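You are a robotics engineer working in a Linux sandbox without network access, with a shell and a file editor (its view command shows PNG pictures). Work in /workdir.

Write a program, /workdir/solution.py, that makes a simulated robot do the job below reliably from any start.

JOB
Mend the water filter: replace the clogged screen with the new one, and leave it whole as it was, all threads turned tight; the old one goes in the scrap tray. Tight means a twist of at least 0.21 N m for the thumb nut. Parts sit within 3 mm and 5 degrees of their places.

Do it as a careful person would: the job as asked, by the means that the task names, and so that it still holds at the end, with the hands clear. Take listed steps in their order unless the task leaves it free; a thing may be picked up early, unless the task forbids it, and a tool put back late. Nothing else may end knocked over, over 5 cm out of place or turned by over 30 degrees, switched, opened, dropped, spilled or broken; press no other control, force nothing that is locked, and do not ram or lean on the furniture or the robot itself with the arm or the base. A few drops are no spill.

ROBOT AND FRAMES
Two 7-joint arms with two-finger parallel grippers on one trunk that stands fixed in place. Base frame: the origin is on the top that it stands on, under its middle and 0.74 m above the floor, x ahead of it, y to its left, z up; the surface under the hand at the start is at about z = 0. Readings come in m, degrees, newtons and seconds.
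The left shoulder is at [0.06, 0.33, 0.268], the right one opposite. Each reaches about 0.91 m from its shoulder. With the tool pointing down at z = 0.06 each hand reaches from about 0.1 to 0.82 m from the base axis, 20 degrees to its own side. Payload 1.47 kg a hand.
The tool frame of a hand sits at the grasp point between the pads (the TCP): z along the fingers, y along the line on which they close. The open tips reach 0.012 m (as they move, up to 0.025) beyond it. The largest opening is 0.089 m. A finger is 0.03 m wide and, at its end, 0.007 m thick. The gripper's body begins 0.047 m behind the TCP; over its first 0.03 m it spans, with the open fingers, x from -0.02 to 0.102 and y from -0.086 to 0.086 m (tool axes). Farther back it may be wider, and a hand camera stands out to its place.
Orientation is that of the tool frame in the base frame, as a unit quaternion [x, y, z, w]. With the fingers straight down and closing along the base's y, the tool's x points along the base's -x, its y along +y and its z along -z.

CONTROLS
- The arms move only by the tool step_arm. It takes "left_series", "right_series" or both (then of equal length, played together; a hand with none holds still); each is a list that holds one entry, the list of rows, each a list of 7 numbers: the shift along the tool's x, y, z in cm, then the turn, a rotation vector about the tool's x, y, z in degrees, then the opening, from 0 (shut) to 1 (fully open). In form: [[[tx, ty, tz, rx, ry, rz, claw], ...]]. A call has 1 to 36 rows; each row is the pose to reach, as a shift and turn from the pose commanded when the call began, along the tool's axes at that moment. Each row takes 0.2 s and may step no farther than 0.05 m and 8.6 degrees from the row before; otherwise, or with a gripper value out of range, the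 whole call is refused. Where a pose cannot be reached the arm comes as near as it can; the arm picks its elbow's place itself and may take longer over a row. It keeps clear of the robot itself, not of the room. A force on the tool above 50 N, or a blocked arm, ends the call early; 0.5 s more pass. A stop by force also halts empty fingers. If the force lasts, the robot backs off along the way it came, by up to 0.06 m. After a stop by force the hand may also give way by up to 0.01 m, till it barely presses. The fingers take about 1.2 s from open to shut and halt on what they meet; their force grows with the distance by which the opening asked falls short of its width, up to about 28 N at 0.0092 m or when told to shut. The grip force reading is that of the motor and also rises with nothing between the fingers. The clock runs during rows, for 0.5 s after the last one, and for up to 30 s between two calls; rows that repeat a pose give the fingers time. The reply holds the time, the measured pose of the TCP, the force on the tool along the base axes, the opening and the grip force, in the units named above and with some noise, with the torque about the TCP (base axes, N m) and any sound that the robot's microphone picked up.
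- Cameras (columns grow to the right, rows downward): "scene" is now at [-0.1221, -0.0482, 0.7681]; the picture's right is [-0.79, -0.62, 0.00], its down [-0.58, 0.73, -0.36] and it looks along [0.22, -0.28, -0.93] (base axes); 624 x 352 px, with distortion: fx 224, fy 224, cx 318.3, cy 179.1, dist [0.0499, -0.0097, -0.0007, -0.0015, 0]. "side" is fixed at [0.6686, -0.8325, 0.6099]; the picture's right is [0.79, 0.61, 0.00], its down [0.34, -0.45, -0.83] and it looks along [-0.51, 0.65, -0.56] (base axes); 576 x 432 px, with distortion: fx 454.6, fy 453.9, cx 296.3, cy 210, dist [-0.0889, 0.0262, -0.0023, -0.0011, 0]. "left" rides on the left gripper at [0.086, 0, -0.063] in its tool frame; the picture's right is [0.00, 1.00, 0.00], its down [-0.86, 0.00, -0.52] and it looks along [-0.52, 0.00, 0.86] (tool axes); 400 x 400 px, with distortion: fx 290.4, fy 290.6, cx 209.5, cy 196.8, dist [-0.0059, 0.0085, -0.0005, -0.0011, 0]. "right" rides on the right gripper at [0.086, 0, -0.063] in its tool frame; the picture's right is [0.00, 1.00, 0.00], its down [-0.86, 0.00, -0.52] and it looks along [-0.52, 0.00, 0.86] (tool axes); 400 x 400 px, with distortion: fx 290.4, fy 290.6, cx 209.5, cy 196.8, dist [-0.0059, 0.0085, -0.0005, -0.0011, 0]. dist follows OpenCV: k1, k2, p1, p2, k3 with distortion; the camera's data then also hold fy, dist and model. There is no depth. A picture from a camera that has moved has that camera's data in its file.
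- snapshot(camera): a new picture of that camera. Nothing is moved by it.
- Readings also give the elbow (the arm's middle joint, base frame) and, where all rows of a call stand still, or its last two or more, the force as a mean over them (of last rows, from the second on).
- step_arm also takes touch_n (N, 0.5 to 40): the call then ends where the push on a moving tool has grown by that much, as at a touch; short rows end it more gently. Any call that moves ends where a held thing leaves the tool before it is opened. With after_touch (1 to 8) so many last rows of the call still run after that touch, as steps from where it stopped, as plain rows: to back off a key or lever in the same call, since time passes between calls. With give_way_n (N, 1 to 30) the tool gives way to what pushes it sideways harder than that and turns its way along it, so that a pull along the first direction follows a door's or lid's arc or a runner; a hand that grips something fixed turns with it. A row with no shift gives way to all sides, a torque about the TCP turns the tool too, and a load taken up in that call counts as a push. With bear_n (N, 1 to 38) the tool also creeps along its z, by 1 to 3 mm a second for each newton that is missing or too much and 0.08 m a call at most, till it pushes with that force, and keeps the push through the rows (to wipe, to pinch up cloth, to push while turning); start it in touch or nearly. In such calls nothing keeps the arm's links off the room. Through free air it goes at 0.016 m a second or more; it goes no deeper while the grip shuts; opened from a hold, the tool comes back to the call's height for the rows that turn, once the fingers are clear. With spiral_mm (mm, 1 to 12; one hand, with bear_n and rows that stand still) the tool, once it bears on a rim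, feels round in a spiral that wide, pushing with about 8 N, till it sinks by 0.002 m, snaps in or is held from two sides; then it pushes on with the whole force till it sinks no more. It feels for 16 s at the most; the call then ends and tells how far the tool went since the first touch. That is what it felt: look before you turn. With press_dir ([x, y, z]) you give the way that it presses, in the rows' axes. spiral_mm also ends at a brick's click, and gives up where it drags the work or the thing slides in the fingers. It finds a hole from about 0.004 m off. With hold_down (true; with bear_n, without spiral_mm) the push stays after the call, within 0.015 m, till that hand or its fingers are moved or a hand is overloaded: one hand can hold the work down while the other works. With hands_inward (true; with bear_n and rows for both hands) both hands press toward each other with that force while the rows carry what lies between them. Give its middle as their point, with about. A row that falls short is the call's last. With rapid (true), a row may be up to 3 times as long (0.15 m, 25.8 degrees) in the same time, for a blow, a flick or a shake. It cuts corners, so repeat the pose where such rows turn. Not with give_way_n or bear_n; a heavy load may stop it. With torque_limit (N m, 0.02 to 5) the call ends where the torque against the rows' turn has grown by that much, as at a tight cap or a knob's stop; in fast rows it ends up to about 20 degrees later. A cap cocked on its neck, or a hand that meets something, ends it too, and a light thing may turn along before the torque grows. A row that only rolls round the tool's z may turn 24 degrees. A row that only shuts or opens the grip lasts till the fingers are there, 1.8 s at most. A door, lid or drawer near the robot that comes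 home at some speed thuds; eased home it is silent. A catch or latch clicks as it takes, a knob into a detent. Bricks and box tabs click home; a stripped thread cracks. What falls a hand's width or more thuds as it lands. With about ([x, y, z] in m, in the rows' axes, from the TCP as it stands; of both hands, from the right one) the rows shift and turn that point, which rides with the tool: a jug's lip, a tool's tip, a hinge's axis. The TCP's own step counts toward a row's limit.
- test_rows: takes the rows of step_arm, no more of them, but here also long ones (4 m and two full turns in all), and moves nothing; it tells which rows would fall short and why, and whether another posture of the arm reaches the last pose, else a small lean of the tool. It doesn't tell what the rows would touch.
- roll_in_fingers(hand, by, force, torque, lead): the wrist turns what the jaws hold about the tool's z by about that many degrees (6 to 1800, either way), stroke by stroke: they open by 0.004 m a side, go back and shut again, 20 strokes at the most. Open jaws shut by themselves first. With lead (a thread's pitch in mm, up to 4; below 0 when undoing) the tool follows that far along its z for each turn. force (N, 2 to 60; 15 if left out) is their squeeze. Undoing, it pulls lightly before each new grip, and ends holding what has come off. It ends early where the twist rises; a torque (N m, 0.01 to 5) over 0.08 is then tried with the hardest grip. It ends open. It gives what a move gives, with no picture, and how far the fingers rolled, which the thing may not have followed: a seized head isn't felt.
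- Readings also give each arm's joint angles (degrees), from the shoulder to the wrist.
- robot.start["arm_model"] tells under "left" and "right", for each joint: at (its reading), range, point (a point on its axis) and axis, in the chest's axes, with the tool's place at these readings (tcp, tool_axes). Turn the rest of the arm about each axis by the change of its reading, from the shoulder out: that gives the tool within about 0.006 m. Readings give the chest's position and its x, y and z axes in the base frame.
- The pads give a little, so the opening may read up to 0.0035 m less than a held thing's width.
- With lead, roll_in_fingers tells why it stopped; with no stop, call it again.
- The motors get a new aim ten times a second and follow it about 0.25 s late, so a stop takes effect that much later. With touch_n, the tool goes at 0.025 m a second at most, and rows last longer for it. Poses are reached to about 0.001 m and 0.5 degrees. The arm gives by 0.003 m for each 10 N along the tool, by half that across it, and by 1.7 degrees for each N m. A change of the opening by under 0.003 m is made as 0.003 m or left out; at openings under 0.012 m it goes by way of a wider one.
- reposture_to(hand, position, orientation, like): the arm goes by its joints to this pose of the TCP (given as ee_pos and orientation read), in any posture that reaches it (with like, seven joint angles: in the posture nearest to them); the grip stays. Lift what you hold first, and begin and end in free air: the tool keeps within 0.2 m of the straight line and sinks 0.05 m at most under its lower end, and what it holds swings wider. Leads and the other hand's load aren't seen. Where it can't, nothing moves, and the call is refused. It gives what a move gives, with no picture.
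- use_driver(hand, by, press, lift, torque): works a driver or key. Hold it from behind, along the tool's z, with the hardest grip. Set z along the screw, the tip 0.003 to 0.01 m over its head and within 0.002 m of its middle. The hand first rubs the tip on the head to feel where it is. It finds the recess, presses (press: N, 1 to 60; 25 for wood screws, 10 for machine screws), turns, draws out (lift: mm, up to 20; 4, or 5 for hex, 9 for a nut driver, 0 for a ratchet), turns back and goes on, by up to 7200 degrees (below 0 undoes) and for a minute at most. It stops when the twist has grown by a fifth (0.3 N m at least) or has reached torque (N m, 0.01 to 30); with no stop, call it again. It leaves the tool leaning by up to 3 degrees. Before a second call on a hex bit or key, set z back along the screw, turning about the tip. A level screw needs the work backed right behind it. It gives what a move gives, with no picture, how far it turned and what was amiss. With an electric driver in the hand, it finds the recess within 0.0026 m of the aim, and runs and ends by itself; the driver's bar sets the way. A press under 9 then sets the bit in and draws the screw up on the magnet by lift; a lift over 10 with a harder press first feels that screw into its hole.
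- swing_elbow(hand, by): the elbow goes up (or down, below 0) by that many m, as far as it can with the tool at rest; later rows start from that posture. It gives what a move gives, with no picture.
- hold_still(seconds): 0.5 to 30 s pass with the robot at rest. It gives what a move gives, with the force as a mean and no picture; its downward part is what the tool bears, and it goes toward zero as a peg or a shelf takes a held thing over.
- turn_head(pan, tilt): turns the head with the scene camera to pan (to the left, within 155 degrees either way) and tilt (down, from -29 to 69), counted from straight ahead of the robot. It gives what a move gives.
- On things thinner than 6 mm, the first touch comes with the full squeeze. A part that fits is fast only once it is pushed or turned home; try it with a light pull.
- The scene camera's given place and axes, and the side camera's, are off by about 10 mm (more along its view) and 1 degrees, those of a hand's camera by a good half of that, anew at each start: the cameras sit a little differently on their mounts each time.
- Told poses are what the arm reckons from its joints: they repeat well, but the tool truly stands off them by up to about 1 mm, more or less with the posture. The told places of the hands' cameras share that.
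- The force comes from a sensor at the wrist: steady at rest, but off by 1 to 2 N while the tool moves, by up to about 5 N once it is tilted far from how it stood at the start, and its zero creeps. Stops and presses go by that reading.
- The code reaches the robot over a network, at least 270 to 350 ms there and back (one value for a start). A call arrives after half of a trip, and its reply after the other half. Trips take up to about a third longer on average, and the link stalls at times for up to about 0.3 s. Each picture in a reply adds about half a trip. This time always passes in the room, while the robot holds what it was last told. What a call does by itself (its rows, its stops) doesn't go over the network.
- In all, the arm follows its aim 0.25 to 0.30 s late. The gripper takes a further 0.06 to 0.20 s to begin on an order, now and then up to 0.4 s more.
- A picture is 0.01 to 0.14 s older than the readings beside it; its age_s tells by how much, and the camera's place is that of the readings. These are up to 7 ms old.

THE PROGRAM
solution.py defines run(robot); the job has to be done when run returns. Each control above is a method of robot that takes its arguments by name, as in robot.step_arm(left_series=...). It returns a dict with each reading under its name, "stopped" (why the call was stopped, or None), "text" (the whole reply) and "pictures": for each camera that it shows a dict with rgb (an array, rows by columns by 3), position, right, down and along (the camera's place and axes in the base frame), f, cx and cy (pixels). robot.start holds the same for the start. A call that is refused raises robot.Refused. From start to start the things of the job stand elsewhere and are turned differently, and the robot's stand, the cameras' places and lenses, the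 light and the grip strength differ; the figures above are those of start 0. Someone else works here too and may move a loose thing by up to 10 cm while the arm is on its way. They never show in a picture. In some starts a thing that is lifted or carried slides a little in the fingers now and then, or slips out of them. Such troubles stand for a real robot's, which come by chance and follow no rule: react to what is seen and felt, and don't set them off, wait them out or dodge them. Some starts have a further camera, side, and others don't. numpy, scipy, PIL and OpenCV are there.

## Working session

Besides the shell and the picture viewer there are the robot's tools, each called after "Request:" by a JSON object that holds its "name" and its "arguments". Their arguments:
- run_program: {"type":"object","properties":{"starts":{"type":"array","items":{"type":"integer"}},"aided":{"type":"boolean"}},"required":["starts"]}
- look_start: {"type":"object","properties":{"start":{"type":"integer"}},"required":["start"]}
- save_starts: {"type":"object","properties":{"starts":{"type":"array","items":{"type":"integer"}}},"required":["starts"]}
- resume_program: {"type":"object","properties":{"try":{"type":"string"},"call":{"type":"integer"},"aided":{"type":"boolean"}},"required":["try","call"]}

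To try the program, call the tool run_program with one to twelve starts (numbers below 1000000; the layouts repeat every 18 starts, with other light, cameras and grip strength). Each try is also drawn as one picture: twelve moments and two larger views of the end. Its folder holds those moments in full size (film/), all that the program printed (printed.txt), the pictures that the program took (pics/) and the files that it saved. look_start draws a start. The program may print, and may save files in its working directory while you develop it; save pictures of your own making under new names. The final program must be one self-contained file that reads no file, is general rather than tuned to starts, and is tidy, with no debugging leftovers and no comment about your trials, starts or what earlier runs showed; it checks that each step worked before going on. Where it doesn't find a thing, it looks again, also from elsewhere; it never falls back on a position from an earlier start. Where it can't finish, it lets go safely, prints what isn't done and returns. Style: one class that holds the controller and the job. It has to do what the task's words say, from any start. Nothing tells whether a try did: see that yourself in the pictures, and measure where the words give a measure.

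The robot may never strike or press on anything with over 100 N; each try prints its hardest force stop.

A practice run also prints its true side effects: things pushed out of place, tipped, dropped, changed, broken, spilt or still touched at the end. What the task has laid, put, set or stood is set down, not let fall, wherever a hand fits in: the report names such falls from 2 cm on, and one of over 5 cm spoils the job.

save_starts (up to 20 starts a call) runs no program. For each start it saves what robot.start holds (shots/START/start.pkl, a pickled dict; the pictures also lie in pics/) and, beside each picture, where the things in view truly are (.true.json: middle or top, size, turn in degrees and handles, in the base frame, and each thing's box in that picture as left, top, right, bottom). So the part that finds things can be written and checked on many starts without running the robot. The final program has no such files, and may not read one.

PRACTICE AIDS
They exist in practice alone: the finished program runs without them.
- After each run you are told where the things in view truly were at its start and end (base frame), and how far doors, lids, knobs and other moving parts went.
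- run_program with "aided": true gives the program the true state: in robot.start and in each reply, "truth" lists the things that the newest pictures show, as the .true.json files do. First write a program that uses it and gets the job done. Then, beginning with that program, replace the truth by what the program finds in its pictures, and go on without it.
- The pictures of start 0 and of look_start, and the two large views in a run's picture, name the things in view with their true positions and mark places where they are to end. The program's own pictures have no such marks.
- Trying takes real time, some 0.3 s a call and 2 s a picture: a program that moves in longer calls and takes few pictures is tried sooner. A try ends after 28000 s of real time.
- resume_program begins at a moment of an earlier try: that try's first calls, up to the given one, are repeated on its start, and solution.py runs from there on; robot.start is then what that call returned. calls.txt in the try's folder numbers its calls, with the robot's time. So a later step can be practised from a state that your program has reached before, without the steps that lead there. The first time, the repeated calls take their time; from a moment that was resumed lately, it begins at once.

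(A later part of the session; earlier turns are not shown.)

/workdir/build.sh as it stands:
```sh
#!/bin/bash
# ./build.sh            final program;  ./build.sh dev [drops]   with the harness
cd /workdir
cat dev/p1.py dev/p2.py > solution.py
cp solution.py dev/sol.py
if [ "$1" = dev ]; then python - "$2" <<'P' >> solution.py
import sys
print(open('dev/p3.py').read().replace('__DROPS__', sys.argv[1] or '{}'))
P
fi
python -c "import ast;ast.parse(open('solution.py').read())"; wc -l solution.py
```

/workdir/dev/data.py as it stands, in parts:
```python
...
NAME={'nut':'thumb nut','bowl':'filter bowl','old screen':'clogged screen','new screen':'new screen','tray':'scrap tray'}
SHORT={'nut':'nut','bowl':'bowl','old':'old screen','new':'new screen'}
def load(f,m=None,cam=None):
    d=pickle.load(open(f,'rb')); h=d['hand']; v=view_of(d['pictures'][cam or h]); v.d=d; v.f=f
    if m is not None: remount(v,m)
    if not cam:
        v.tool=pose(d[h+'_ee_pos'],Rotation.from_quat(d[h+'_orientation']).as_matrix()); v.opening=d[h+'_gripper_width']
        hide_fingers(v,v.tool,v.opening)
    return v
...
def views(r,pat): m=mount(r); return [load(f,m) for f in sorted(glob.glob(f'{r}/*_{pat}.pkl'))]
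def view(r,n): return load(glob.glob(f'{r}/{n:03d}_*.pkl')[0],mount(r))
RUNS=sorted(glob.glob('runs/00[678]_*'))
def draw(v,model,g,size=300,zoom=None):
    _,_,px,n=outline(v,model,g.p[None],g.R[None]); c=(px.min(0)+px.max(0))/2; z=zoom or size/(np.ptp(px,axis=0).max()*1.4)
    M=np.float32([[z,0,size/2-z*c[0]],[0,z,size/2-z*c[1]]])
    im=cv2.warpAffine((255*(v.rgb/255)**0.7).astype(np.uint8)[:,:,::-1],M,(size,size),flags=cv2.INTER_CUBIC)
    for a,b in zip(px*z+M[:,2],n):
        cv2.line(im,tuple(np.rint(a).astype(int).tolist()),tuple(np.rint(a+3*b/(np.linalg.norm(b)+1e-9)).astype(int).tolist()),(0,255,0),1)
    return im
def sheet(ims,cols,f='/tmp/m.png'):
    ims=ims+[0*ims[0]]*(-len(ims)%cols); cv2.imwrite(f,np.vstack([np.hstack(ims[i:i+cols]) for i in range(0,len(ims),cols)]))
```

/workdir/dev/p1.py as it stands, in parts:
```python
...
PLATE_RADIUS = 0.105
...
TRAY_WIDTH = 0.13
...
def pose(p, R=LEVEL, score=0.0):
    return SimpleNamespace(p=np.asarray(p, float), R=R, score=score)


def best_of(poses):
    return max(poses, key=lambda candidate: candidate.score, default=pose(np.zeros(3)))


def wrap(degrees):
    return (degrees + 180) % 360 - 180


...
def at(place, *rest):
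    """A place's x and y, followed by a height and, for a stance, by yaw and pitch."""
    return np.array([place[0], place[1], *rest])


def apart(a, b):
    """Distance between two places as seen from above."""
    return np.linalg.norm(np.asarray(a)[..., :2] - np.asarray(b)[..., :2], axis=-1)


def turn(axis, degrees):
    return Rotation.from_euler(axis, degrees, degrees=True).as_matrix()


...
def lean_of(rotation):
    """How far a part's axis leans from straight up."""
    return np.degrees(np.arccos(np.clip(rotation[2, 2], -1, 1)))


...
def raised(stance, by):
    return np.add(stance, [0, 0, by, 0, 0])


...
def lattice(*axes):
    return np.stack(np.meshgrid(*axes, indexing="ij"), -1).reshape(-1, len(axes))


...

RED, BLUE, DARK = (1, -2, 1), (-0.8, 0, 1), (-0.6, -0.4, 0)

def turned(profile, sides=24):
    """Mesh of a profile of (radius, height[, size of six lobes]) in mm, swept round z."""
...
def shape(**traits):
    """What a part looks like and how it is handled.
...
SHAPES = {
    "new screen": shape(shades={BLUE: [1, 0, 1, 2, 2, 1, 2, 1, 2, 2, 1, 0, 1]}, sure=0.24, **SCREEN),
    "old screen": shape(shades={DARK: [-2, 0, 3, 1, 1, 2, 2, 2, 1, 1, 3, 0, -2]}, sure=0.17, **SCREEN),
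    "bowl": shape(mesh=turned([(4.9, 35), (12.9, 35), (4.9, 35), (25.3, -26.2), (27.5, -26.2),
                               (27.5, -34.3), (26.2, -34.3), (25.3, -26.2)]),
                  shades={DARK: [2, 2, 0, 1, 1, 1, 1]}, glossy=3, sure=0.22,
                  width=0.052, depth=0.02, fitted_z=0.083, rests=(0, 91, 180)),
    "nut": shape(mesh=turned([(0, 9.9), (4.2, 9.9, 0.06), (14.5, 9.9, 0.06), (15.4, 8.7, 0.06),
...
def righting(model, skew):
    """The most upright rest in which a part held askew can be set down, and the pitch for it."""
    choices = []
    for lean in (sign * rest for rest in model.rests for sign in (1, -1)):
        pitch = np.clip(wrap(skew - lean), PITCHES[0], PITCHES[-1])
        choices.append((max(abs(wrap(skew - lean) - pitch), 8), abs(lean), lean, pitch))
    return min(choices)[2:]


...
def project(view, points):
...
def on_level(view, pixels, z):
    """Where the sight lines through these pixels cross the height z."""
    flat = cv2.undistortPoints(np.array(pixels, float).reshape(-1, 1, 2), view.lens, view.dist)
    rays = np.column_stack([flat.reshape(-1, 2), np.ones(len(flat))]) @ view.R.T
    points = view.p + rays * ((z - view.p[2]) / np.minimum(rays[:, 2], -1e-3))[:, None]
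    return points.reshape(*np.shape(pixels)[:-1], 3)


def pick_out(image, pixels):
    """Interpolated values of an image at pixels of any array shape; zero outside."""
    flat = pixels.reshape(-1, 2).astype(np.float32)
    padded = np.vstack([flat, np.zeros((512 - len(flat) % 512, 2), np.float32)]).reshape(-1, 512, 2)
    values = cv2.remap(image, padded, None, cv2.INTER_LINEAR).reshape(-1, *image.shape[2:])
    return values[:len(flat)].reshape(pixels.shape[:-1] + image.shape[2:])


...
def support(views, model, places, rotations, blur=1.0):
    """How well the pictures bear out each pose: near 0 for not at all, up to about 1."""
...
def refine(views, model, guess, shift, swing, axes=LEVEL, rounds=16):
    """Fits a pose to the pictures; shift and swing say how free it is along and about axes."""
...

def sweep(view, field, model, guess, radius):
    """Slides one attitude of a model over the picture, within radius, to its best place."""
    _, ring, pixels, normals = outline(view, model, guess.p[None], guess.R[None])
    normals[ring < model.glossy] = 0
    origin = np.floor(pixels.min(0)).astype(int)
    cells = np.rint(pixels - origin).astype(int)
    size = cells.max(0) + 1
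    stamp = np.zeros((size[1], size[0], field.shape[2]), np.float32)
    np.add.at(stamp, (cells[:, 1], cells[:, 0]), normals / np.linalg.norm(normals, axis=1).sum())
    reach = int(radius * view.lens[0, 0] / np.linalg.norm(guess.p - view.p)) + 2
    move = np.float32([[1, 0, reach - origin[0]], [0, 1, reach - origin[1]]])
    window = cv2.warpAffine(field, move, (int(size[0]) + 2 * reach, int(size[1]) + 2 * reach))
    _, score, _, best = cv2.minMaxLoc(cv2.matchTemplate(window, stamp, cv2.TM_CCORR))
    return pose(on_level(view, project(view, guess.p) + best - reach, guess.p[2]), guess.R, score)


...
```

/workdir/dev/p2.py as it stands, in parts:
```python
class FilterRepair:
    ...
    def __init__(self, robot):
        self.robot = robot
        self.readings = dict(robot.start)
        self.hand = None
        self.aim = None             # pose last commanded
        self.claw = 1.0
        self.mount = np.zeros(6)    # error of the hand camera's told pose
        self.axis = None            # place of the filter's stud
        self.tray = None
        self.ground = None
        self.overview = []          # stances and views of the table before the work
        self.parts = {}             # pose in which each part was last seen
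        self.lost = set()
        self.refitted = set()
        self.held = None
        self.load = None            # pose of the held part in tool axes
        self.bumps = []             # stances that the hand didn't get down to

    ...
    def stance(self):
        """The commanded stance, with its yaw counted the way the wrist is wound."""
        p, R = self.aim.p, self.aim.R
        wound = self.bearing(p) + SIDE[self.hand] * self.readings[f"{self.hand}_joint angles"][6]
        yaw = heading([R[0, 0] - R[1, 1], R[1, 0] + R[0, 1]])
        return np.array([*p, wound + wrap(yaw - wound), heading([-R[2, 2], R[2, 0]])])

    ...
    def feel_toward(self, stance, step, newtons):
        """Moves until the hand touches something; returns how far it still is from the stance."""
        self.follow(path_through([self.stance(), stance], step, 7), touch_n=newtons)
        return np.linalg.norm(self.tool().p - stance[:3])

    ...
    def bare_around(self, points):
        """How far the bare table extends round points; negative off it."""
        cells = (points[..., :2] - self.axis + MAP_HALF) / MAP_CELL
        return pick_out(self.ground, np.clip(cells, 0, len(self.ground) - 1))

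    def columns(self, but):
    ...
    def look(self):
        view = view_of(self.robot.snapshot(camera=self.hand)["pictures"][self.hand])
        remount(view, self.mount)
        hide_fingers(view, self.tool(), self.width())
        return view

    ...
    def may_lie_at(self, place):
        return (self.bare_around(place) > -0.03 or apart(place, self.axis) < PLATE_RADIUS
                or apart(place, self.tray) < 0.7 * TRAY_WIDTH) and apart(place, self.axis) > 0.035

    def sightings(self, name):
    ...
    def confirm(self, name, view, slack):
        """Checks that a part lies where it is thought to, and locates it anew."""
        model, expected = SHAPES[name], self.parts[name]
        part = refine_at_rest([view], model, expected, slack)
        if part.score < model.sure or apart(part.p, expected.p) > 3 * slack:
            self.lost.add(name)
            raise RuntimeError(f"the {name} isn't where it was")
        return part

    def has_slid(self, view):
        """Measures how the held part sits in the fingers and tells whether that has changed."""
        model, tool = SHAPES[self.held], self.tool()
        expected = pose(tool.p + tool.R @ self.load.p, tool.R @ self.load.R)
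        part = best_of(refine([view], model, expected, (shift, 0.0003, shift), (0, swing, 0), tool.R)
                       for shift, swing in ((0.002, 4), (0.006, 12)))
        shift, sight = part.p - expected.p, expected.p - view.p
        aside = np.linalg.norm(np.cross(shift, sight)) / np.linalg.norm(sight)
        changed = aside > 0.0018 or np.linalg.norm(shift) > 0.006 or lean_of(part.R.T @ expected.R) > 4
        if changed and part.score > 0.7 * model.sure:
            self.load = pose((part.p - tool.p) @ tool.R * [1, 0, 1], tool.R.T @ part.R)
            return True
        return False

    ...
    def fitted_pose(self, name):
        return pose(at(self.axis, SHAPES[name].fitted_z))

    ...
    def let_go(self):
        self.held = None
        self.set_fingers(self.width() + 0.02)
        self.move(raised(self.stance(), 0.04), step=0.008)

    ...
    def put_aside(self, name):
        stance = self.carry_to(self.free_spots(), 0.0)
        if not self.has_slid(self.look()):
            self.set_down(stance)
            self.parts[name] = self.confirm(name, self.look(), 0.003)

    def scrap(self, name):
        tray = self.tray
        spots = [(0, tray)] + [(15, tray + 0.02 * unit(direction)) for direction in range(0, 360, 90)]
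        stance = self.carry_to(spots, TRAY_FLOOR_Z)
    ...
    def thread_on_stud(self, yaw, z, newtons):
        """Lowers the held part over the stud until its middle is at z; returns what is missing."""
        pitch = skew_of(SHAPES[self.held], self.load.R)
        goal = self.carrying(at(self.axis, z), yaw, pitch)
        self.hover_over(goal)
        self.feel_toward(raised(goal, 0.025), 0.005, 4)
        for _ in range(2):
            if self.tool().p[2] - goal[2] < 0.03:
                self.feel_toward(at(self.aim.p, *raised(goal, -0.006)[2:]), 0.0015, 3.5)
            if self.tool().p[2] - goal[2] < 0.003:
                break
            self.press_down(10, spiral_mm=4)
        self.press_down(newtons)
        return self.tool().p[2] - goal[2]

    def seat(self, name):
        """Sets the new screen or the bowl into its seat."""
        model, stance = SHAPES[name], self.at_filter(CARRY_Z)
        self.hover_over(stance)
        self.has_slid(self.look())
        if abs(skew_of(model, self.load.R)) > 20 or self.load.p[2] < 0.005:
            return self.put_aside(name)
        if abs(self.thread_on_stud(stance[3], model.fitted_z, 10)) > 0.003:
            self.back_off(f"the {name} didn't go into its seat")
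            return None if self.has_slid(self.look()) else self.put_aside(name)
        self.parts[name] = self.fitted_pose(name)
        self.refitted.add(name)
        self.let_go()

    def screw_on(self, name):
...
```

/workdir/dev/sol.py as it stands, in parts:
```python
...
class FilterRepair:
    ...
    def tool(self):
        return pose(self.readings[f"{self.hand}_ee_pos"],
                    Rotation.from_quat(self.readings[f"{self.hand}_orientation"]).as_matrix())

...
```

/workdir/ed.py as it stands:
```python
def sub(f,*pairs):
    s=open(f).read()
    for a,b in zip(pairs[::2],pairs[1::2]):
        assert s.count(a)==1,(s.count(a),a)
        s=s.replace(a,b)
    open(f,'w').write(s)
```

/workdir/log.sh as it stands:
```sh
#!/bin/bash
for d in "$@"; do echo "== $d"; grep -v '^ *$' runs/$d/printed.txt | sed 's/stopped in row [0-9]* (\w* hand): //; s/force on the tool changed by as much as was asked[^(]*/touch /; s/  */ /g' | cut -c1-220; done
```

```bash
cd /workdir && sed -i 's/    for a,b in zip(px\*z+M\[:,2\],n):/    for a,b in zip(px*z+M[:,2],n.reshape(len(n),-1,2).sum(1)):/' dev/data.py && python - <<'E'
from ed import sub
sub('dev/p1.py',
'RED, BLUE, DARK = (1, -2, 1), (-0.8, 0, 1), (-0.6, -0.4, 0)','RED, BLUE, GREY, DARK = (1, -2, 1), (-0.8, 0, 1), (-2, 0.7, 1.5), (-0.6, -0.4, 0)',
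'''    "bowl": shape(mesh=turned([(4.9, 35), (12.9, 35), (4.9, 35), (25.3, -26.2), (27.5, -26.2),
                               (27.5, -34.3), (26.2, -34.3), (25.3, -26.2)]),
                  shades={DARK: [2, 2, 0, 1, 1, 1, 1]}, glossy=3, sure=0.22,
''','''    "bowl": shape(mesh=turned([(4.9, 35), (12.9, 35), (4.9, 35), (0, 34), (22.6, 34), (25.6, 31),
                               (25.6, -26.2), (27.5, -26.2), (27.5, -34.3), (26.2, -34.3),
                               (0, -34.3), (26.2, -34.3), (25.3, -26.2)]),
                  shades={DARK: [4, 4, 0, 0, 0, 0, 2, 2, 2, 0, 0, 2],
                          GREY: [0, 0, 0, 3, 3, 3, 3, 3, 3, 3, 0, 0]}, glossy=3, sure=0.22,
''',
'''def sweep(view''','''def fit_in_fingers(view, model, tool, expected):
    """The best fit of a held part that may have slid and swung far between the pads."""
    sight = (expected.p - view.p) / np.linalg.norm(expected.p - view.p)
    shifts = lattice(np.arange(-0.015, 0.04, 0.005), np.arange(-0.03, 0.03, 0.0015))
    places = expected.p + shifts @ [sight, np.cross(sight, tool.R[:, 1])]
    guesses = []
    for swing in range(-72, 73, 6):
        R = tool.R @ turn("y", swing) @ tool.R.T @ expected.R
        scores = support([view], model, places, np.broadcast_to(R, (len(places), 3, 3)), 2.0)
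        guesses.append(pose(places[scores.argmax()], R, scores.max()))
    return best_of(refine([view], model, guess, (0.002, 0.0003, 0.002), (0, 3, 0), tool.R)
                   for guess in sorted(guesses, key=lambda guess: -guess.score)[:4])


def sweep(view''')
E
./build.sh dev; cat > /tmp/a.py <<'E'
import sys; sys.path.insert(0,'dev')
from data import *
np.set_printoptions(precision=1,suppress=True)
for r in sorted(glob.glob('runs/01[346]_*')):
  for v in views(r,'*'):
    d=v.d
    if not d.get('held'): continue
    m=SHAPES[d['held']]; tool=v.tool; L=d['load']
    e=pose(tool.p+tool.R@L.p,tool.R@L.R)
    still=refine([v],m,e,(0.0005,0.0003,0.0005),(0,1,0),tool.R,rounds=6)
    t=time.time(); g=fit_in_fingers(v,m,tool,e); t=time.time()-t
    T=d['T'][NAME[d['held']]]
    print(v.f[5:],d['held'],f'still {still.score:.2f}',1000*(still.p-e.p)@tool.R,f'| wide {g.score:.2f}',1000*(g.p-e.p)@tool.R,f'lean {lean_of(g.R):.0f} | true',1000*(T['centre']-e.p)@tool.R,T['tilt'],f'{t:.1f}s')
E
python /tmp/a.py
```

```text
1302 solution.py
013_start2/009_put_aside.pkl nut still 0.39 [-0.7 -0.4 -3.4] | wide 0.44 [-2.8 -0.1 -1.7] lean 2 | true [-1.3  0.4 -4.7] 1 0.4s
013_start2/010_put_aside.pkl nut still 0.42 [ 0.2 -0.3 -0.6] | wide 0.43 [ 1.3 -0.2 -1.5] lean 0 | true [ 2.4  0.7 -3.7] 2 0.4s
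013_start2/012_put_aside.pkl bowl still 0.38 [0.4 0.1 1.9] | wide 0.38 [0.4 0.1 1.9] lean 1 | true [ 0.5  0.5 -0.2] 0 1.0s
013_start2/014_scrap.pkl old screen still 0.25 [-0.3  0.3  0.8] | wide 0.25 [-0.5  0.2  1. ] lean 0 | true [-1.  -0.3 -0.4] 0 0.5s
013_start2/025_seat.pkl new screen still 0.30 [-0.4 -0.1  1.1] | wide 0.30 [-0.5 -0.1  1.2] lean 15 | true [-0.8  0.4 -0. ] 15 0.6s
013_start2/026_seat.pkl new screen still 0.32 [-0.2 -0.2  2. ] | wide 0.32 [-0.4 -0.1  2.1] lean 0 | true [-0.7  0.1 -0.3] 0 0.6s
013_start2/027_seat.pkl new screen still 0.31 [0.3 0.2 2.1] | wide 0.31 [0.2 0.1 2.3] lean 0 | true [-0.3  0.8 -0.4] 0 0.6s
013_start2/028_seat.pkl new screen still 0.31 [-0.  -0.1  2. ] | wide 0.32 [-0.1 -0.2  2.1] lean 0 | true [-0.4  0.6  0.4] 0 0.6s
013_start2/029_seat.pkl new screen still 0.32 [ 0. -0.  2.] | wide 0.32 [-0. -0.  2.] lean 0 | true [ 0.1  0.6 -0. ] 0 0.6s
013_start2/030_seat.pkl new screen still 0.31 [ 0.1 -0.2  2. ] | wide 0.31 [-0.  -0.2  2.1] lean 0 | true [-0.4  1.   0. ] 0 0.6s
013_start2/031_seat.pkl new screen still 0.32 [-0.2 -0.2  1.8] | wide 0.32 [-0.2 -0.1  1.8] lean 0 | true [-0.6  0.4 -0.2] 0 0.6s
013_start2/032_seat.pkl new screen still 0.32 [-0.4 -0.4  2.1] | wide 0.32 [-0.5 -0.4  2.1] lean 0 | true [-1.   0.3 -0. ] 0 0.6s
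013_start2/033_seat.pkl new screen still 0.32 [-0.3 -0.3  1.9] | wide 0.32 [-0.3 -0.3  1.9] lean 0 | true [-1.2  0.5  0.1] 0 0.5s
013_start2/034_seat.pkl new screen still 0.33 [-0.3 -0.4  1.6] | wide 0.33 [-0.6 -0.5  1.8] lean 0 | true [-1.3  0.4  0.1] 0 0.5s
013_start2/035_seat.pkl new screen still 0.32 [-0.2 -0.1  1.7] | wide 0.32 [-0.3 -0.1  1.8] lean 0 | true [-0.6  0.6 -0.3] 0 0.6s
013_start2/036_seat.pkl new screen still 0.32 [-0.3  0.1  1.7] | wide 0.32 [-0.7  0.1  2. ] lean 0 | true [-0.3  0.4  0.3] 0 0.5s
013_start2/037_seat.pkl new screen still 0.32 [-0.2 -0.1  1.8] | wide 0.32 [-0.3 -0.1  1.9] lean 0 | true [-0.1  0.2 -0.3] 0 0.5s
013_start2/038_seat.pkl new screen still 0.33 [-0.3 -0.1  2. ] | wide 0.33 [-0.3 -0.1  2. ] lean 0 | true [-0.4  0.7  0. ] 0 0.5s
013_start2/039_seat.pkl new screen still 0.32 [-0.2  0.   1.5] | wide 0.32 [-0.5 -0.   1.7] lean 0 | true [-0.6  0.2 -0.7] 0 0.5s
013_start7/009_put_aside.pkl nut still 0.29 [-0.1  0.  -0.1] | wide 0.31 [-16.7  -0.9  23.6] lean 48 | true [ 0.1 -0.5 -0.7] 1 0.3s
013_start7/011_put_aside.pkl bowl still 0.40 [-0.5 -0.1  0.1] | wide 0.40 [-0.7 -0.1  0.2] lean 0 | true [-0.6  0.6  0.3] 0 0.8s
013_start7/013_scrap.pkl old screen still 0.28 [-0.1 -0.   0.3] | wide 0.28 [-0.4 -0.1  0.4] lean 1 | true [ 0.2 -0.2 -0.2] 0 0.4s
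013_start7/018_seat.pkl new screen still 0.31 [-0.1  0.2  0.6] | wide 0.31 [-0.2  0.2  0.8] lean 0 | true [ 0.2  0.3 -0.3] 0 0.4s
013_start7/019_seat.pkl new screen still 0.33 [-0.1  0.3  0.3] | wide 0.33 [-0.3  0.2  0.4] lean 0 | true [-0.1  0.7  0.2] 0 0.4s
013_start7/020_seat.pkl new screen still 0.32 [0.4 0.2 0.6] | wide 0.32 [0.4 0.2 0.6] lean 0 | true [0.1 0.3 0.4] 0 0.4s
013_start7/021_seat.pkl new screen still 0.31 [0.4 0.1 0.3] | wide 0.31 [0.4 0.1 0.3] lean 0 | true [0.5 0.3 0.1] 0 0.4s
013_start7/022_seat.pkl new screen still 0.32 [0.  0.5 0.3] | wide 0.32 [0.  0.5 0.3] lean 0 | true [-0.4 -0.  -0.5] 0 0.4s
013_start7/023_seat.pkl new screen still 0.31 [0.2 0.4 0.3] | wide 0.31 [0.2 0.4 0.3] lean 0 | true [0.1 0.1 0.3] 0 0.4s
013_start7/024_seat.pkl new screen still 0.31 [0.3 0.2 0.2] | wide 0.31 [0.5 0.3 0.1] lean 1 | true [ 0.2 -0.2 -0.4] 0 0.4s
013_start7/025_seat.pkl new screen still 0.30 [0.3 0.  0.1] | wide 0.30 [0.3 0.  0.1] lean 0 | true [ 0.4  0.1 -0.3] 0 0.4s
013_start7/026_seat.pkl new screen still 0.31 [0.3 0.2 0.5] | wide 0.31 [0.3 0.2 0.5] lean 0 | true [ 0.1 -0.  -0.1] 0 0.4s
013_start7/027_seat.pkl new screen still 0.31 [ 0.1  0.2 -0.1] | wide 0.31 [ 0.1  0.2 -0.1] lean 0 | true [-0.   0.3  0.1] 0 0.4s
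013_start7/028_seat.pkl new screen still 0.31 [0.5 0.  0.5] | wide 0.31 [0.6 0.  0.5] lean 0 | true [ 0.1  0.  -0.4] 0 0.4s
013_start7/029_seat.pkl new screen still 0.31 [0.  0.2 0.3] | wide 0.31 [-0.   0.2  0.4] lean 0 | true [-0.5  0.2 -0.2] 0 0.4s
013_start7/030_seat.pkl new screen still 0.31 [-0.1  0.2  0.5] | wide 0.31 [-0.4  0.2  0.8] lean 0 | true [-0.   0.1  0.2] 0 0.4s
013_start7/031_seat.pkl new screen still 0.31 [0.3 0.4 0.4] | wide 0.31 [0.3 0.4 0.3] lean 0 | true [ 0.3  0.5 -0.3] 0 0.4s
013_start7/032_seat.pkl new screen still 0.32 [0.2 0.  0.6] | wide 0.32 [ 0.2 -0.   0.6] lean 0 | true [ 0.4 -0.5  0.1] 0 0.4s
013_start7/033_seat.pkl new screen still 0.31 [0.4 0.3 0.5] | wide 0.31 [0.4 0.3 0.4] lean 0 | true [ 0.1  0.3 -0.1] 0 0.5s
014_start225/009_put_aside.pkl nut still 0.51 [-0.3 -0.2 -0.7] | wide 0.52 [-0.5 -0.1 -0.6] lean 2 | true [-0.4 -0.  -1. ] 1 0.3s
014_start225/011_put_aside.pkl bowl still 0.42 [-0.3  0.3  0.4] | wide 0.42 [-0.4  0.3  0.6] lean 0 | true [-0.7  0.1  0.4] 0 0.8s
014_start225/013_scrap.pkl old screen still 0.27 [ 0.3 -0.   0.6] | wide 0.27 [ 0.3 -0.   0.6] lean 0 | true [ 0.5 -0.   0.6] 0 0.4s
014_start225/018_seat.pkl new screen still 0.38 [ 0.3 -0.  -0.2] | wide 0.38 [ 0.3 -0.  -0.2] lean 0 | true [ 0.  -0.4 -0.7] 0 0.4s
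014_start225/022_seat.pkl bowl still 0.27 [0.8 0.1 3.2] | wide 0.30 [-0.3  0.1  3.9] lean 0 | true [0.  0.4 3.7] 0 0.8s
014_start225/026_screw_on.pkl nut still 0.32 [0.  0.1 0.3] | wide 0.33 [-1.3 -0.1  1.4] lean 2 | true [-0.5 -0.1 -0.3] 0 0.3s
014_start7/009_put_aside.pkl nut still 0.39 [-0.4 -0.1 -0.4] | wide 0.39 [-0.3  0.1 -0.5] lean 1 | true [-0.2 -0.1 -1.1] 1 0.4s
014_start7/011_put_aside.pkl bowl still 0.39 [-0.2 -0.5  0.2] | wide 0.39 [-0.4 -0.5  0.3] lean 0 | true [-0.2  0.6 -0.4] 0 0.9s
014_start7/013_scrap.pkl old screen still 0.28 [0.2 0.  0. ] | wide 0.29 [ 0.2  0.  -0. ] lean 0 | true [0.5 0.7 0.2] 0 0.5s
014_start7/024_seat.pkl new screen still 0.36 [-0.1 -0.1 -0.6] | wide 0.39 [ 7.  -0.1  8.4] lean 37 | true [ 0.1 -0.1 -0.2] 61 0.5s
014_start7/025_put_aside.pkl new screen still 0.46 [ 0.2  0.1 -0.1] | wide 0.46 [ 0.2  0.1 -0.1] lean 0 | true [-1.7  0.2 -3.7] 7 0.5s
014_start7/034_seat.pkl new screen still 0.31 [0.2 0.3 0.7] | wide 0.31 [0.1 0.3 0.7] lean 0 | true [-0.2  0.   0.7] 0 0.5s
014_start7/038_seat.pkl bowl still 0.37 [ 0.1 -0.1 -0.6] | wide 0.37 [ 0.2 -0.1 -0.7] lean 0 | true [ 0.6  0.2 -0.8] 0 0.9s
014_start7/042_screw_on.pkl nut still 0.38 [-0.6 -0.5  0.8] | wide 0.39 [-2.2 -0.6  2.1] lean 2 | true [0.3 0.2 0. ] 0 0.3s
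016_start2030/009_put_aside.pkl nut still 0.47 [-0.2 -0.1  0.1] | wide 0.48 [-1.1 -0.1  0.8] lean 2 | true [-0.2 -0.  -0.3] 2 0.3s
016_start2030/011_put_aside.pkl bowl still 0.46 [-0.4  0.1  0.2] | wide 0.46 [-0.6  0.1  0.3] lean 0 | true [-0.5  0.   0.4] 0 0.9s
016_start2030/013_scrap.pkl old screen still 0.22 [0.2 0.1 0.3] | wide 0.22 [ 0.5 -0.1 -0.1] lean 1 | true [-0.2  0.1  0.3] 0 0.5s
016_start2030/018_seat.pkl new screen still 0.32 [-0.  -0.2  0.1] | wide 0.32 [-0.1 -0.1  0.2] lean 1 | true [-1.  -0.2  0.2] 0 0.5s
016_start2030/028_seat.pkl bowl still 0.08 [ 1.2 -1.7  0.6] | wide 0.21 [15.1 -1.5 24. ] lean 20 | true [14.1 -1.2 24.2] 27 0.9s
016_start2030/029_seat.pkl bowl still 0.09 [ 2.  -1.   1.7] | wide 0.27 [16.3 -0.6 27.4] lean 46 | true [18.5 -0.6 22.7] 41 0.9s
016_start2030/030_seat.pkl bowl still 0.10 [-1.5 -0.1  0.4] | wide 0.17 [-5.1 -1.5 16.6] lean 32 | true [-1.5 -0.7  7.7] 36 0.9s
016_start2030/031_put_aside.pkl bowl still 0.31 [ 0.2 -0.3 -0.6] | wide 0.32 [ 0.6 -0.3  0.1] lean 87 | true [0.7 0.  0.7] 88 0.9s
```

```bash
cd /workdir && cat > /tmp/a.py <<'E'
import sys; sys.path.insert(0,'dev')
from data import *
np.set_printoptions(precision=1,suppress=True)
rng=np.random.default_rng(0)
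for k,name in SHORT.items():
  m=SHAPES[name]; bad=[];n=0;gains=[]
  for r in RUNS:
    for v in views(r,'held_'+k):
        T=v.d['T'][NAME[name]]
        if v.tool.p[2]<0.2: continue
        tool=v.tool; true=pose(T['centre'])
        e=pose(true.p+tool.R@[rng.uniform(-.01,.01),0,rng.uniform(-0.02,0.005)],tool.R@turn('y',rng.uniform(-30,30))@tool.R.T)
        near=refine([v],m,true,(0.002,0.0003,0.002),(0,4,0),tool.R)
        g=fit_in_fingers(v,m,tool,e); n+=1; gains.append(g.score/near.score)
        if np.linalg.norm(g.p-true.p)>0.005 or lean_of(g.R)>6: bad.append((v.f[9:-4],f'{g.score:.2f}/{near.score:.2f}',1000*(g.p-true.p)@tool.R,round(lean_of(g.R))))
  print(name,n,len(bad),'max gain %.2f'%max(gains))
  for b in bad[:6]: print('   ',*b)
E
python /tmp/a.py
```

```text
nut 45 2 max gain 1.04
    start13/042_held_nut 0.36/0.37 [-14.6  -0.3  25.9] 51
    start442/011_held_nut 0.44/0.52 [-15.8  -1.4  23.4] 50
bowl 71 1 max gain 1.00
    start10/017_held_bowl 0.17/0.20 [-12.5  -0.8  18.6] 29
old screen 49 2 max gain 1.00
    start5/023_held_old 0.20/0.23 [ 0.5  0.6 20.7] 39
    start20/023_held_old 0.20/0.24 [ 3.2 -1.2 38.2] 44
new screen 23 0 max gain 1.00
```

```bash
cd /workdir && python - <<'E'
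from ed import sub
sub('dev/p1.py','choices.append((max(abs(wrap(skew - lean) - pitch), 8),','choices.append((max(abs(wrap(skew - lean) - pitch), 15),')
sub('dev/p2.py',
'''        part = best_of(refine([view], model, expected, (shift, 0.0003, shift), (0, swing, 0), tool.R)
                       for shift, swing in ((0.002, 4), (0.006, 12)))
''','''        near = refine([view], model, expected, (0.002, 0.0003, 0.002), (0, 3, 0), tool.R)
        far = fit_in_fingers(view, model, tool, expected)
        part = far if far.score > 1.25 * near.score else near
''',
'if part.score < model.sure or apart(part.p, expected.p) > 3 * slack:','if part.score < 0.75 * model.sure or apart(part.p, expected.p) > 3 * slack:',
'''        self.feel_toward(raised(goal, 0.025), 0.005, 4)
        for _ in range(2):
            if self.tool().p[2] - goal[2] < 0.03:
                self.feel_toward(at(self.aim.p, *raised(goal, -0.006)[2:]), 0.0015, 3.5)
''','''        if self.feel_toward(raised(goal, 0.025), 0.005, 4) > 0.005:
            return self.tool().p[2] - goal[2]
        for _ in range(2):
            self.feel_toward(at(self.aim.p, *raised(goal, -0.006)[2:]), 0.0015, 3.5)
''',
'''        self.tray = None
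''','''        self.tray = np.full(2, np.inf)
''',
'''        """How far the bare table extends round points; negative off it."""
''','''        """How far the bare table, or the tray's floor, extends round points; negative off them."""
''',
'''        return pick_out(self.ground, np.clip(cells, 0, len(self.ground) - 1))
''','''        table = pick_out(self.ground, np.clip(cells, 0, len(self.ground) - 1))
        return np.maximum(table, 0.45 * TRAY_WIDTH - apart(points, self.tray))
''',
'''        return (self.bare_around(place) > -0.03 or apart(place, self.axis) < PLATE_RADIUS
                or apart(place, self.tray) < 0.7 * TRAY_WIDTH) and apart(place, self.axis) > 0.035
''','''        distance = apart(place, self.axis)
        return distance > 0.035 and (distance < PLATE_RADIUS or self.bare_around(place) > -0.03)
''',
'''            return None if self.has_slid(self.look()) else self.put_aside(name)
        self.parts[name] = self.fitted_pose(name)
        self.refitted.add(name)
        self.let_go()
''','''            if not self.has_slid(self.look()):
                self.put_aside(name)
        else:
            self.parts[name] = self.fitted_pose(name)
            self.refitted.add(name)
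            self.let_go()
''',
'''            return self.put_aside(name)
        if abs(self.thread_on_stud(stance[3], model.fitted_z, 10)) > 0.003:''','''            self.put_aside(name)
        elif abs(self.thread_on_stud(stance[3], model.fitted_z, 10)) > 0.003:''')
E
./build.sh dev
```

```text
1306 solution.py
```

Request:
{"name": "run_program", "arguments": {"starts": [2030,2024], "aided": true}}

```text
start 2030: the program ran to its end; ended at 711 s after 130 calls; force stops 0; side effects: none; picture: runs/017_start2030/film.png
truly, at the start (base frame, m): new screen middle [0.174, 0.017, 0.031], turned -39.0 degrees; filter bowl middle [0.24, -0.163, 0.083], turned -45.0 degrees; thumb nut middle [0.24, -0.163, 0.128], turned -45.0 degrees; clogged screen middle [0.24, -0.163, 0.079], turned -45.0 degrees; scrap tray top [0.378, -0.293, 0.004], turned -72.0 degrees; leaflet middle [0.456, -0.067, 0.133], turned -47.0 degrees
truly, at the end (base frame, m): new screen middle [0.241, -0.162, 0.079], turned -67.0 degrees; filter bowl middle [0.241, -0.162, 0.083], turned -45.0 degrees; thumb nut middle [0.24, -0.163, 0.128], turned -93.0 degrees; clogged screen middle [0.382, -0.294, 0.035], turned -81.0 degrees; scrap tray top [0.378, -0.293, 0.004], turned -72.0 degrees; leaflet middle [0.456, -0.067, 0.133], turned -47.0 degrees; scrap tray middle [0.378, -0.293, 0.015], turned -72.0 degrees

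start 2024: the program ran to its end; ended at 899 s after 192 calls; force stops 0; side effects: none; picture: runs/017_start2024/film.png
truly, at the start (base frame, m): new screen middle [0.087, 0.029, 0.031], turned 9.0 degrees; filter bowl middle [0.205, 0.065, 0.083], turned -90.0 degrees; thumb nut middle [0.205, 0.065, 0.128], turned -90.0 degrees; clogged screen middle [0.205, 0.065, 0.079], turned -90.0 degrees; scrap tray top [0.153, -0.113, 0.004], turned -65.0 degrees; leaflet middle [0.522, -0.048, 0.133], turned -109.0 degrees; scrap tray middle [0.153, -0.113, 0.015], turned -65.0 degrees
truly, at the end (base frame, m): new screen middle [0.205, 0.065, 0.079], turned 45.0 degrees; filter bowl middle [0.205, 0.064, 0.083], turned -35.0 degrees; thumb nut middle [0.205, 0.065, 0.128], turned -129.0 degrees; clogged screen middle [0.153, -0.116, 0.035], turned -107.0 degrees; scrap tray top [0.153, -0.113, 0.004], turned -65.0 degrees; scrap tray middle [0.153, -0.113, 0.015], turned -65.0 degrees; leaflet middle [0.522, -0.048, 0.133], turned -109.0 degrees
```

```bash
cd /workdir && ./log.sh 017_start2030 | sed -n '/confirm 27/,$p' | cut -c1-170 | head -40;  ./log.sh 017_start2024 | sed -n '/scrap the old/,/fit the new/p' | cut -c1-170
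```

```text
Done: scrap the old screen.
 choose new screen [ 99.2 34. 44.4 -159.9 45. ] rel -77 cost 39 awk 32 tests 1
 confirm 15 new screen at [86.9 29.4 31. ] lean 0 az 0 score 0.43 | err [-0.1 0.4 -0. ] tilt 0 moved 0.3
 398.1 [ 99.8 33.9 104.3 -159.9 45. ] F [-0.9, -1.1, 0.1] w 0.0599 ['touch_n'] the touch 
Trying again: the hand didn't get down to the new screen.
 choose new screen [ 103.2 26.6 40.5 -189.9 60. ] rel -108 cost 42 awk 44 tests 1
 confirm 16 new screen at [86.8 29.5 31. ] lean 0 az 0 score 0.38 | err [-0.2 0.5 -0. ] tilt 0 moved 0.1
 confirm 17 new screen at [86.6 29.6 31. ] lean 0 az 0 score 0.40 | err [-0.4 0.6 -0. ] tilt 0 moved 0.3
 420.4 [ 103.7 26.1 50. -189.9 60. ] F [-0.2, -0.6, -0.6] w 0.0599 ['touch_n'] the touch 
Trying again: the hand didn't get down to the new screen.
 choose new screen [ 97.1 42.2 40.5 -129.9 60. ] rel -47 cost 42 awk 49 tests 1
 confirm 18 new screen at [86.5 29.1 31. ] lean 0 az 0 score 0.38 | err [-0.5 0.1 -0. ] tilt 0 moved 0.6
 confirm 19 new screen at [86.5 29. 31. ] lean 0 az 0 score 0.40 | err [-0.5 0. -0. ] tilt 0 moved 0.0
 confirm 20 new screen at [86.6 28.8 31. ] lean 0 az 0 score 0.38 | err [-0.4 -0.2 -0. ] tilt 0 moved 0.2
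 held 21 new screen [ 0.1 -0. 18.9] 60 -> [ 0.1 -0. 18.9] 60 | true [-0.4 -0.3 18.9] tilt 60 pitch -0
 choose new screen [305.1 -88.4 40.4 -90.6 60. ] rel -31 cost 6 awk 1 tests 1
 SLID 22 new screen [ 0.1 -0. 18.9] 60 -> [ 1.2 0. 20.4] 56 | true [-0.2 0.4 18.7] tilt 0 pitch 60
 held 23 new screen [ 1.2 0. 20.4] 56 -> [ 1.2 0. 20.4] 56 | true [ 0.6 -0. 18.2] tilt 60 pitch -0
 choose new screen [305.1 -87.2 41.4 -90.6 56. ] rel -31 cost 6 awk 1 tests 1
 held 24 new screen [ 1.2 0. 20.4] 56 -> [ 1.2 0. 20.4] 56 | true [-0.6 -0. 18.2] tilt 4 pitch 56
 488.4 [304.9 -87.8 42.4 -90.6 56. ] F [-0.3, -0.7, 0.0] w 0.0353 ['touch_n'] the touch ([0.305, -0.103, 0.032], 4)
 confirm 25 new screen at [ 305.2 -100.7 31. ] lean 0 az 0 score 0.42 | err [ 0.2 0.3 -0. ] tilt 0 moved 4.1
 choose new screen [ 305.2 -100.7 55. -60.3 0. ] rel 0 cost 0 awk 0 tests 1
 confirm 26 new screen at [ 305. -100.3 31. ] lean 0 az 0 score 0.38 | err [ 0. 0.7 -0. ] tilt 0 moved 0.5
 confirm 27 new screen at [ 305.3 -101.2 31. ] lean 0 az 0 score 0.40 | err [ 0.3 -0.2 -0. ] tilt 0 moved 0.9
 confirm 28 new screen at [ 305.5 -101.5 31. ] lean 0 az 0 score 0.36 | err [ 0.5 -0.5 -0. ] tilt 0 moved 0.4
 held 29 new screen [-0.3 0. 24.4] -0 -> [-0.3 0. 24.4] -0 | true [-0.2 0.3 23.9] tilt 0 pitch 0
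 536.7 [205.3 64.8 103.3 -61.3 -0. ] F [0.1, -0.7, 0.1] w 0.0347 ['touch_n'] the touch ([0.205, 0.065, 0.079], 0)
 539.3 [205.3 64.8 103.3 -61.3 -0. ] F [-0.7, 1.2, 9.7] w 0.0347 ['bear_n'] ([0.205, 0.064, 0.079], 0)
 threaded new screen missing 0.0
Done: fit the new screen.
```

```bash
cd /workdir && ./log.sh 017_start2030 | sed -n '/fit the new/,$p' | cut -c1-170 | head -50; ls runs/017_start2024/film; grep -n "39[0-9]\.\|420\." runs/017_start2024/calls.txt | cut -c1-300 | head; cat > /tmp/a.py <<'E'
import sys; sys.path.insert(0,'dev')
from data import *
r='runs/017_start2024'
ims=[]
for n in (2,15,16,17,18,19,20,22):
    v=view(r,n); im=v.rgb.astype(np.uint8)[:,:,::-1].copy(); cv2.putText(im,str(n),(5,20),0,0.7,(0,255,0),2); ims.append(im); print(n,v.d['hand'],v.d['left_joint angles'],v.d['left_wrist_force'])
sheet(ims,4)
E
python /tmp/a.py
```

```text
Done: fit the new screen.
 choose bowl [201. 117. 54.3 72.5 0. ] rel 0 cost 0 awk 0 tests 1
 confirm 19 bowl at [201. 117.2 34.3] lean 0 az 0 score 0.34 | err [-0. 0.2 -0.7] tilt 0 moved 0.2
 confirm 20 bowl at [200.6 116.6 34.3] lean 0 az 0 score 0.45 | err [-0.4 -0.4 -0.7] tilt 0 moved 0.8
 confirm 21 bowl at [200.5 115.6 34.3] lean 0 az 0 score 0.40 | err [-0.5 -1.4 -0.7] tilt 0 moved 1.0
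 held 22 bowl [-0.2 0. 19.5] 0 -> [-0.2 0. 19.5] 0 | true [ 0.7 0.2 19.4] tilt 1 pitch -0
 477.9 [ 241. -162.3 102.1 42.8 0.3] F [0.2, 0.1, 0.8] w 0.052 ['touch_n'] the touch ([0.241, -0.162, 0.083], 0)
 480.6 [ 241. -162.3 102.1 42.8 0.3] F [-4.2, -3.6, 11.5] w 0.052 ['bear_n'] ([0.241, -0.162, 0.083], 0)
 threaded bowl missing -0.4
Done: fit the bowl.
 choose nut [ 299. -431.9 28.4 -23.1 0. ] rel 0 cost 0 awk 0 tests 1
 confirm 23 nut at [ 299.5 -431.9 9.9] lean 0 az 0 score 0.67 | err [-0.5 0.1 -0.1] tilt 0 moved 0.5
 confirm 24 nut at [ 299.9 -432.4 9.9] lean 0 az 0 score 0.60 | err [-0.1 -0.4 -0.1] tilt 0 moved 0.7
 confirm 25 nut at [ 299.7 -432.1 9.9] lean 0 az 0 score 0.54 | err [-0.3 -0.1 -0.1] tilt 0 moved 0.4
 held 26 nut [-0.1 0. 18.5] 0 -> [-0.1 0. 18.5] 0 | true [ 0.4 -0.2 16.7] tilt 1 pitch -0
 527.7 [ 241.3 -162.8 159.2 114.8 0.4] F [0.3, 0.1, 0.0] w 0.0315 ['touch_n'] the touch ([0.241, -0.163, 0.143], 0)
 539.6 [ 240.6 -162.7 151.4 114.8 0.4] F [-0.1, 0.5, 1.1] w 0.0315 ['bear_n', 'spiral_mm'] it sank and bears again, or is held from two sides; the com ([0.24, -0.163, 0.1
 540.9 [ 240.6 -162.7 151.4 114.8 0.4] F [0.0, 0.2, 1.0] w 0.0315 ['touch_n'] the touch ([0.24, -0.163, 0.135], 0)
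 543.5 [ 240.6 -162.7 151.4 114.8 0.4] F [-0.9, -0.8, 3.8] w 0.0315 ['bear_n'] ([0.24, -0.163, 0.135], 0)
 threaded nut missing -2.1
 turn 703.6 the twist at the wrist rose to the torque asked for [ 240.3 -162.5 144.4 -75.6 0.3] 0.048 [0.24, -0.163, 0.128]
 height 27 nut 0.1278 [0.24, -0.163, 0.128]
Done: tighten the nut.
00_0s.png
01_42s.png
02_68s.png
03_81s.png
04_262s.png
05_310s.png
06_373s.png
07_446s.png
08_524s.png
09_602s.png
10_707s.png
11_899s.png
69:69 390.1 s step_arm
70:70 391.8 s step_arm
71:71 392.2 s snapshot
72:72 398.1 s step_arm
80:80 420.4 s step_arm
2 left [45.5, -23.9, 14.5, 122.6, 5.7, 80.6, -5.8] [-0.5, -0.1, -0.2]
15 left [64.4, -26.2, -11.7, 151.6, 39.6, 73.3, -123.9] [-0.1, -0.5, -0.1]
16 left [62.7, 2.6, -10.4, 128.8, 36.5, 98.7, -149.4] [-0.5, -0.6, -0.3]
17 left [64.3, 17.9, -10.6, 131.7, 39.4, 85.2, -161.1] [0.0, -0.9, 0.0]
18 left [65.4, -49.9, -22.4, 174.0, 53.8, 56.0, -113.7] [0.1, -0.3, -0.1]
19 left [65.7, -13.7, -20.7, 171.7, 81.3, 55.8, -155.0] [-0.5, -0.3, -0.2]
20 left [66.5, 4.6, -20.2, 167.3, 91.8, 61.0, -170.4] [-0.5, -0.4, 0.1]
22 left [38.9, -10.5, 11.3, 146.0, 103.0, 36.4, -127.4] [-0.4, -0.5, -0.2]
```

View /tmp/m.png

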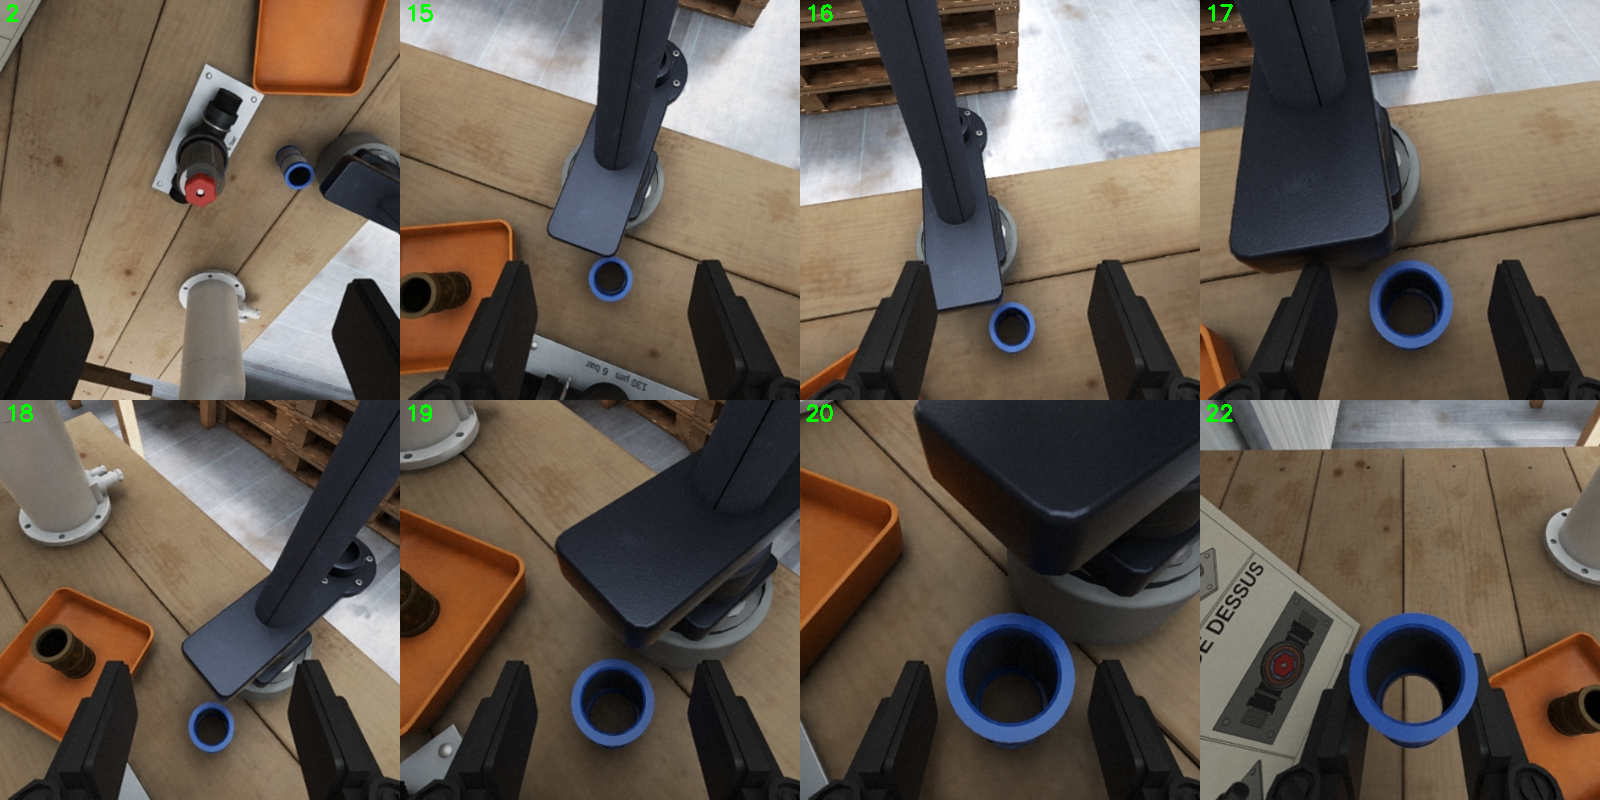

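```bash
cd /workdir && cat > /tmp/a.py <<'E'
import sys,json; sys.path.insert(0,'dev')
from data import *
r='runs/017_start2024'
def tri(obs):
    A=np.zeros((3,3));b=np.zeros(3)
    for n,px in obs:
        v=view(r,n); d=on_level(v,px,0)-v.p; d/=np.linalg.norm(d); P=np.eye(3)-np.outer(d,d); A+=P; b+=P@v.p
    p=np.linalg.solve(A,b); return np.round(p*1000), [np.round(project(view(r,n),p)-px) for n,px in obs]
print(tri([(15,(146,234)),(17,(28,258)),(18,(179,248)),(19,(152,150)),(20,(108,10))][:4]))
print(tri([(15,(214,259)),(16,(203,300)),(17,(192,242)),(18,(226,301)),(19,(236,228)),(20,(250,118))]))
print('mast foot',tri([(15,(216,169)),(16,(155,222)),(17,(106,106)),(18,(266,222)),(19,(305,76))]))
for s in sorted(glob.glob('shots/*')):
    for f in glob.glob(s+'/**/*scene*.true.json',recursive=True):
        T=json.load(open(f)); T=T if isinstance(T,list) else T.get('things',T)
        for t in T:
            if t['name']=='new screen' and np.hypot(*t['centre'][:2])<0.16: print(s,int(s[6:])%18,t['centre'])
for r in ('runs/008_start26',):
    v=views(r,'see_new')[0]; print(v.tool.p,v.tool.R.round(2),v.d['hand'])
ims=[]
for f in ('04_262s','06_373s','07_446s'): ims.append(cv2.resize(cv2.imread(f'runs/017_start2024/film/{f}.png'),(640,480)))
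sheet(ims,3)
E
python /tmp/a.py
```

```text
(array([ 72., -24., 104.]), [array([0., 0.]), array([5., 4.]), array([ 0., -1.]), array([-0., -5.])])
(array([ 74.,  26., 110.]), [array([-2.,  1.]), array([-0., -1.]), array([-1., -8.]), array([-4.,  0.]), array([2., 6.]), array([9., 2.])])
mast foot (array([ 16.,   3., 118.]), [array([-7.,  0.]), array([ 3., -1.]), array([  0., -14.]), array([-5., -2.]), array([ 6., 13.])])
shots/1 1 [0.082, 0.121, 0.031]
shots/1001 11 [0.147, 0.02, 0.031]
shots/1007 17 [0.064, 0.089, 0.031]
shots/1009 1 [0.082, 0.121, 0.031]
shots/1010 2 [0.095, 0.086, 0.031]
shots/1012 4 [0.091, -0.066, 0.031]
shots/1015 7 [0.101, -0.056, 0.031]
shots/1016 8 [0.087, 0.029, 0.031]
shots/1017 9 [0.11, -0.077, 0.031]
shots/1019 11 [0.147, 0.02, 0.031]
shots/1025 17 [0.064, 0.089, 0.031]
shots/1027 1 [0.082, 0.121, 0.031]
shots/1028 2 [0.095, 0.086, 0.031]
shots/1030 4 [0.091, -0.066, 0.031]
shots/1033 7 [0.101, -0.056, 0.031]
shots/1034 8 [0.087, 0.029, 0.031]
shots/1035 9 [0.11, -0.077, 0.031]
shots/1037 11 [0.147, 0.02, 0.031]
shots/11 11 [0.147, 0.02, 0.031]
shots/17 17 [0.064, 0.089, 0.031]
shots/2 2 [0.095, 0.086, 0.031]
shots/4 4 [0.091, -0.066, 0.031]
shots/7 7 [0.101, -0.056, 0.031]
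shots/8 8 [0.087, 0.029, 0.031]
shots/9 9 [0.11, -0.077, 0.031]
[0.0871 0.0287 0.1048] [[ 1.   -0.   -0.01]
 [ 0.   -1.    0.01]
 [-0.01 -0.01 -1.  ]] left
```

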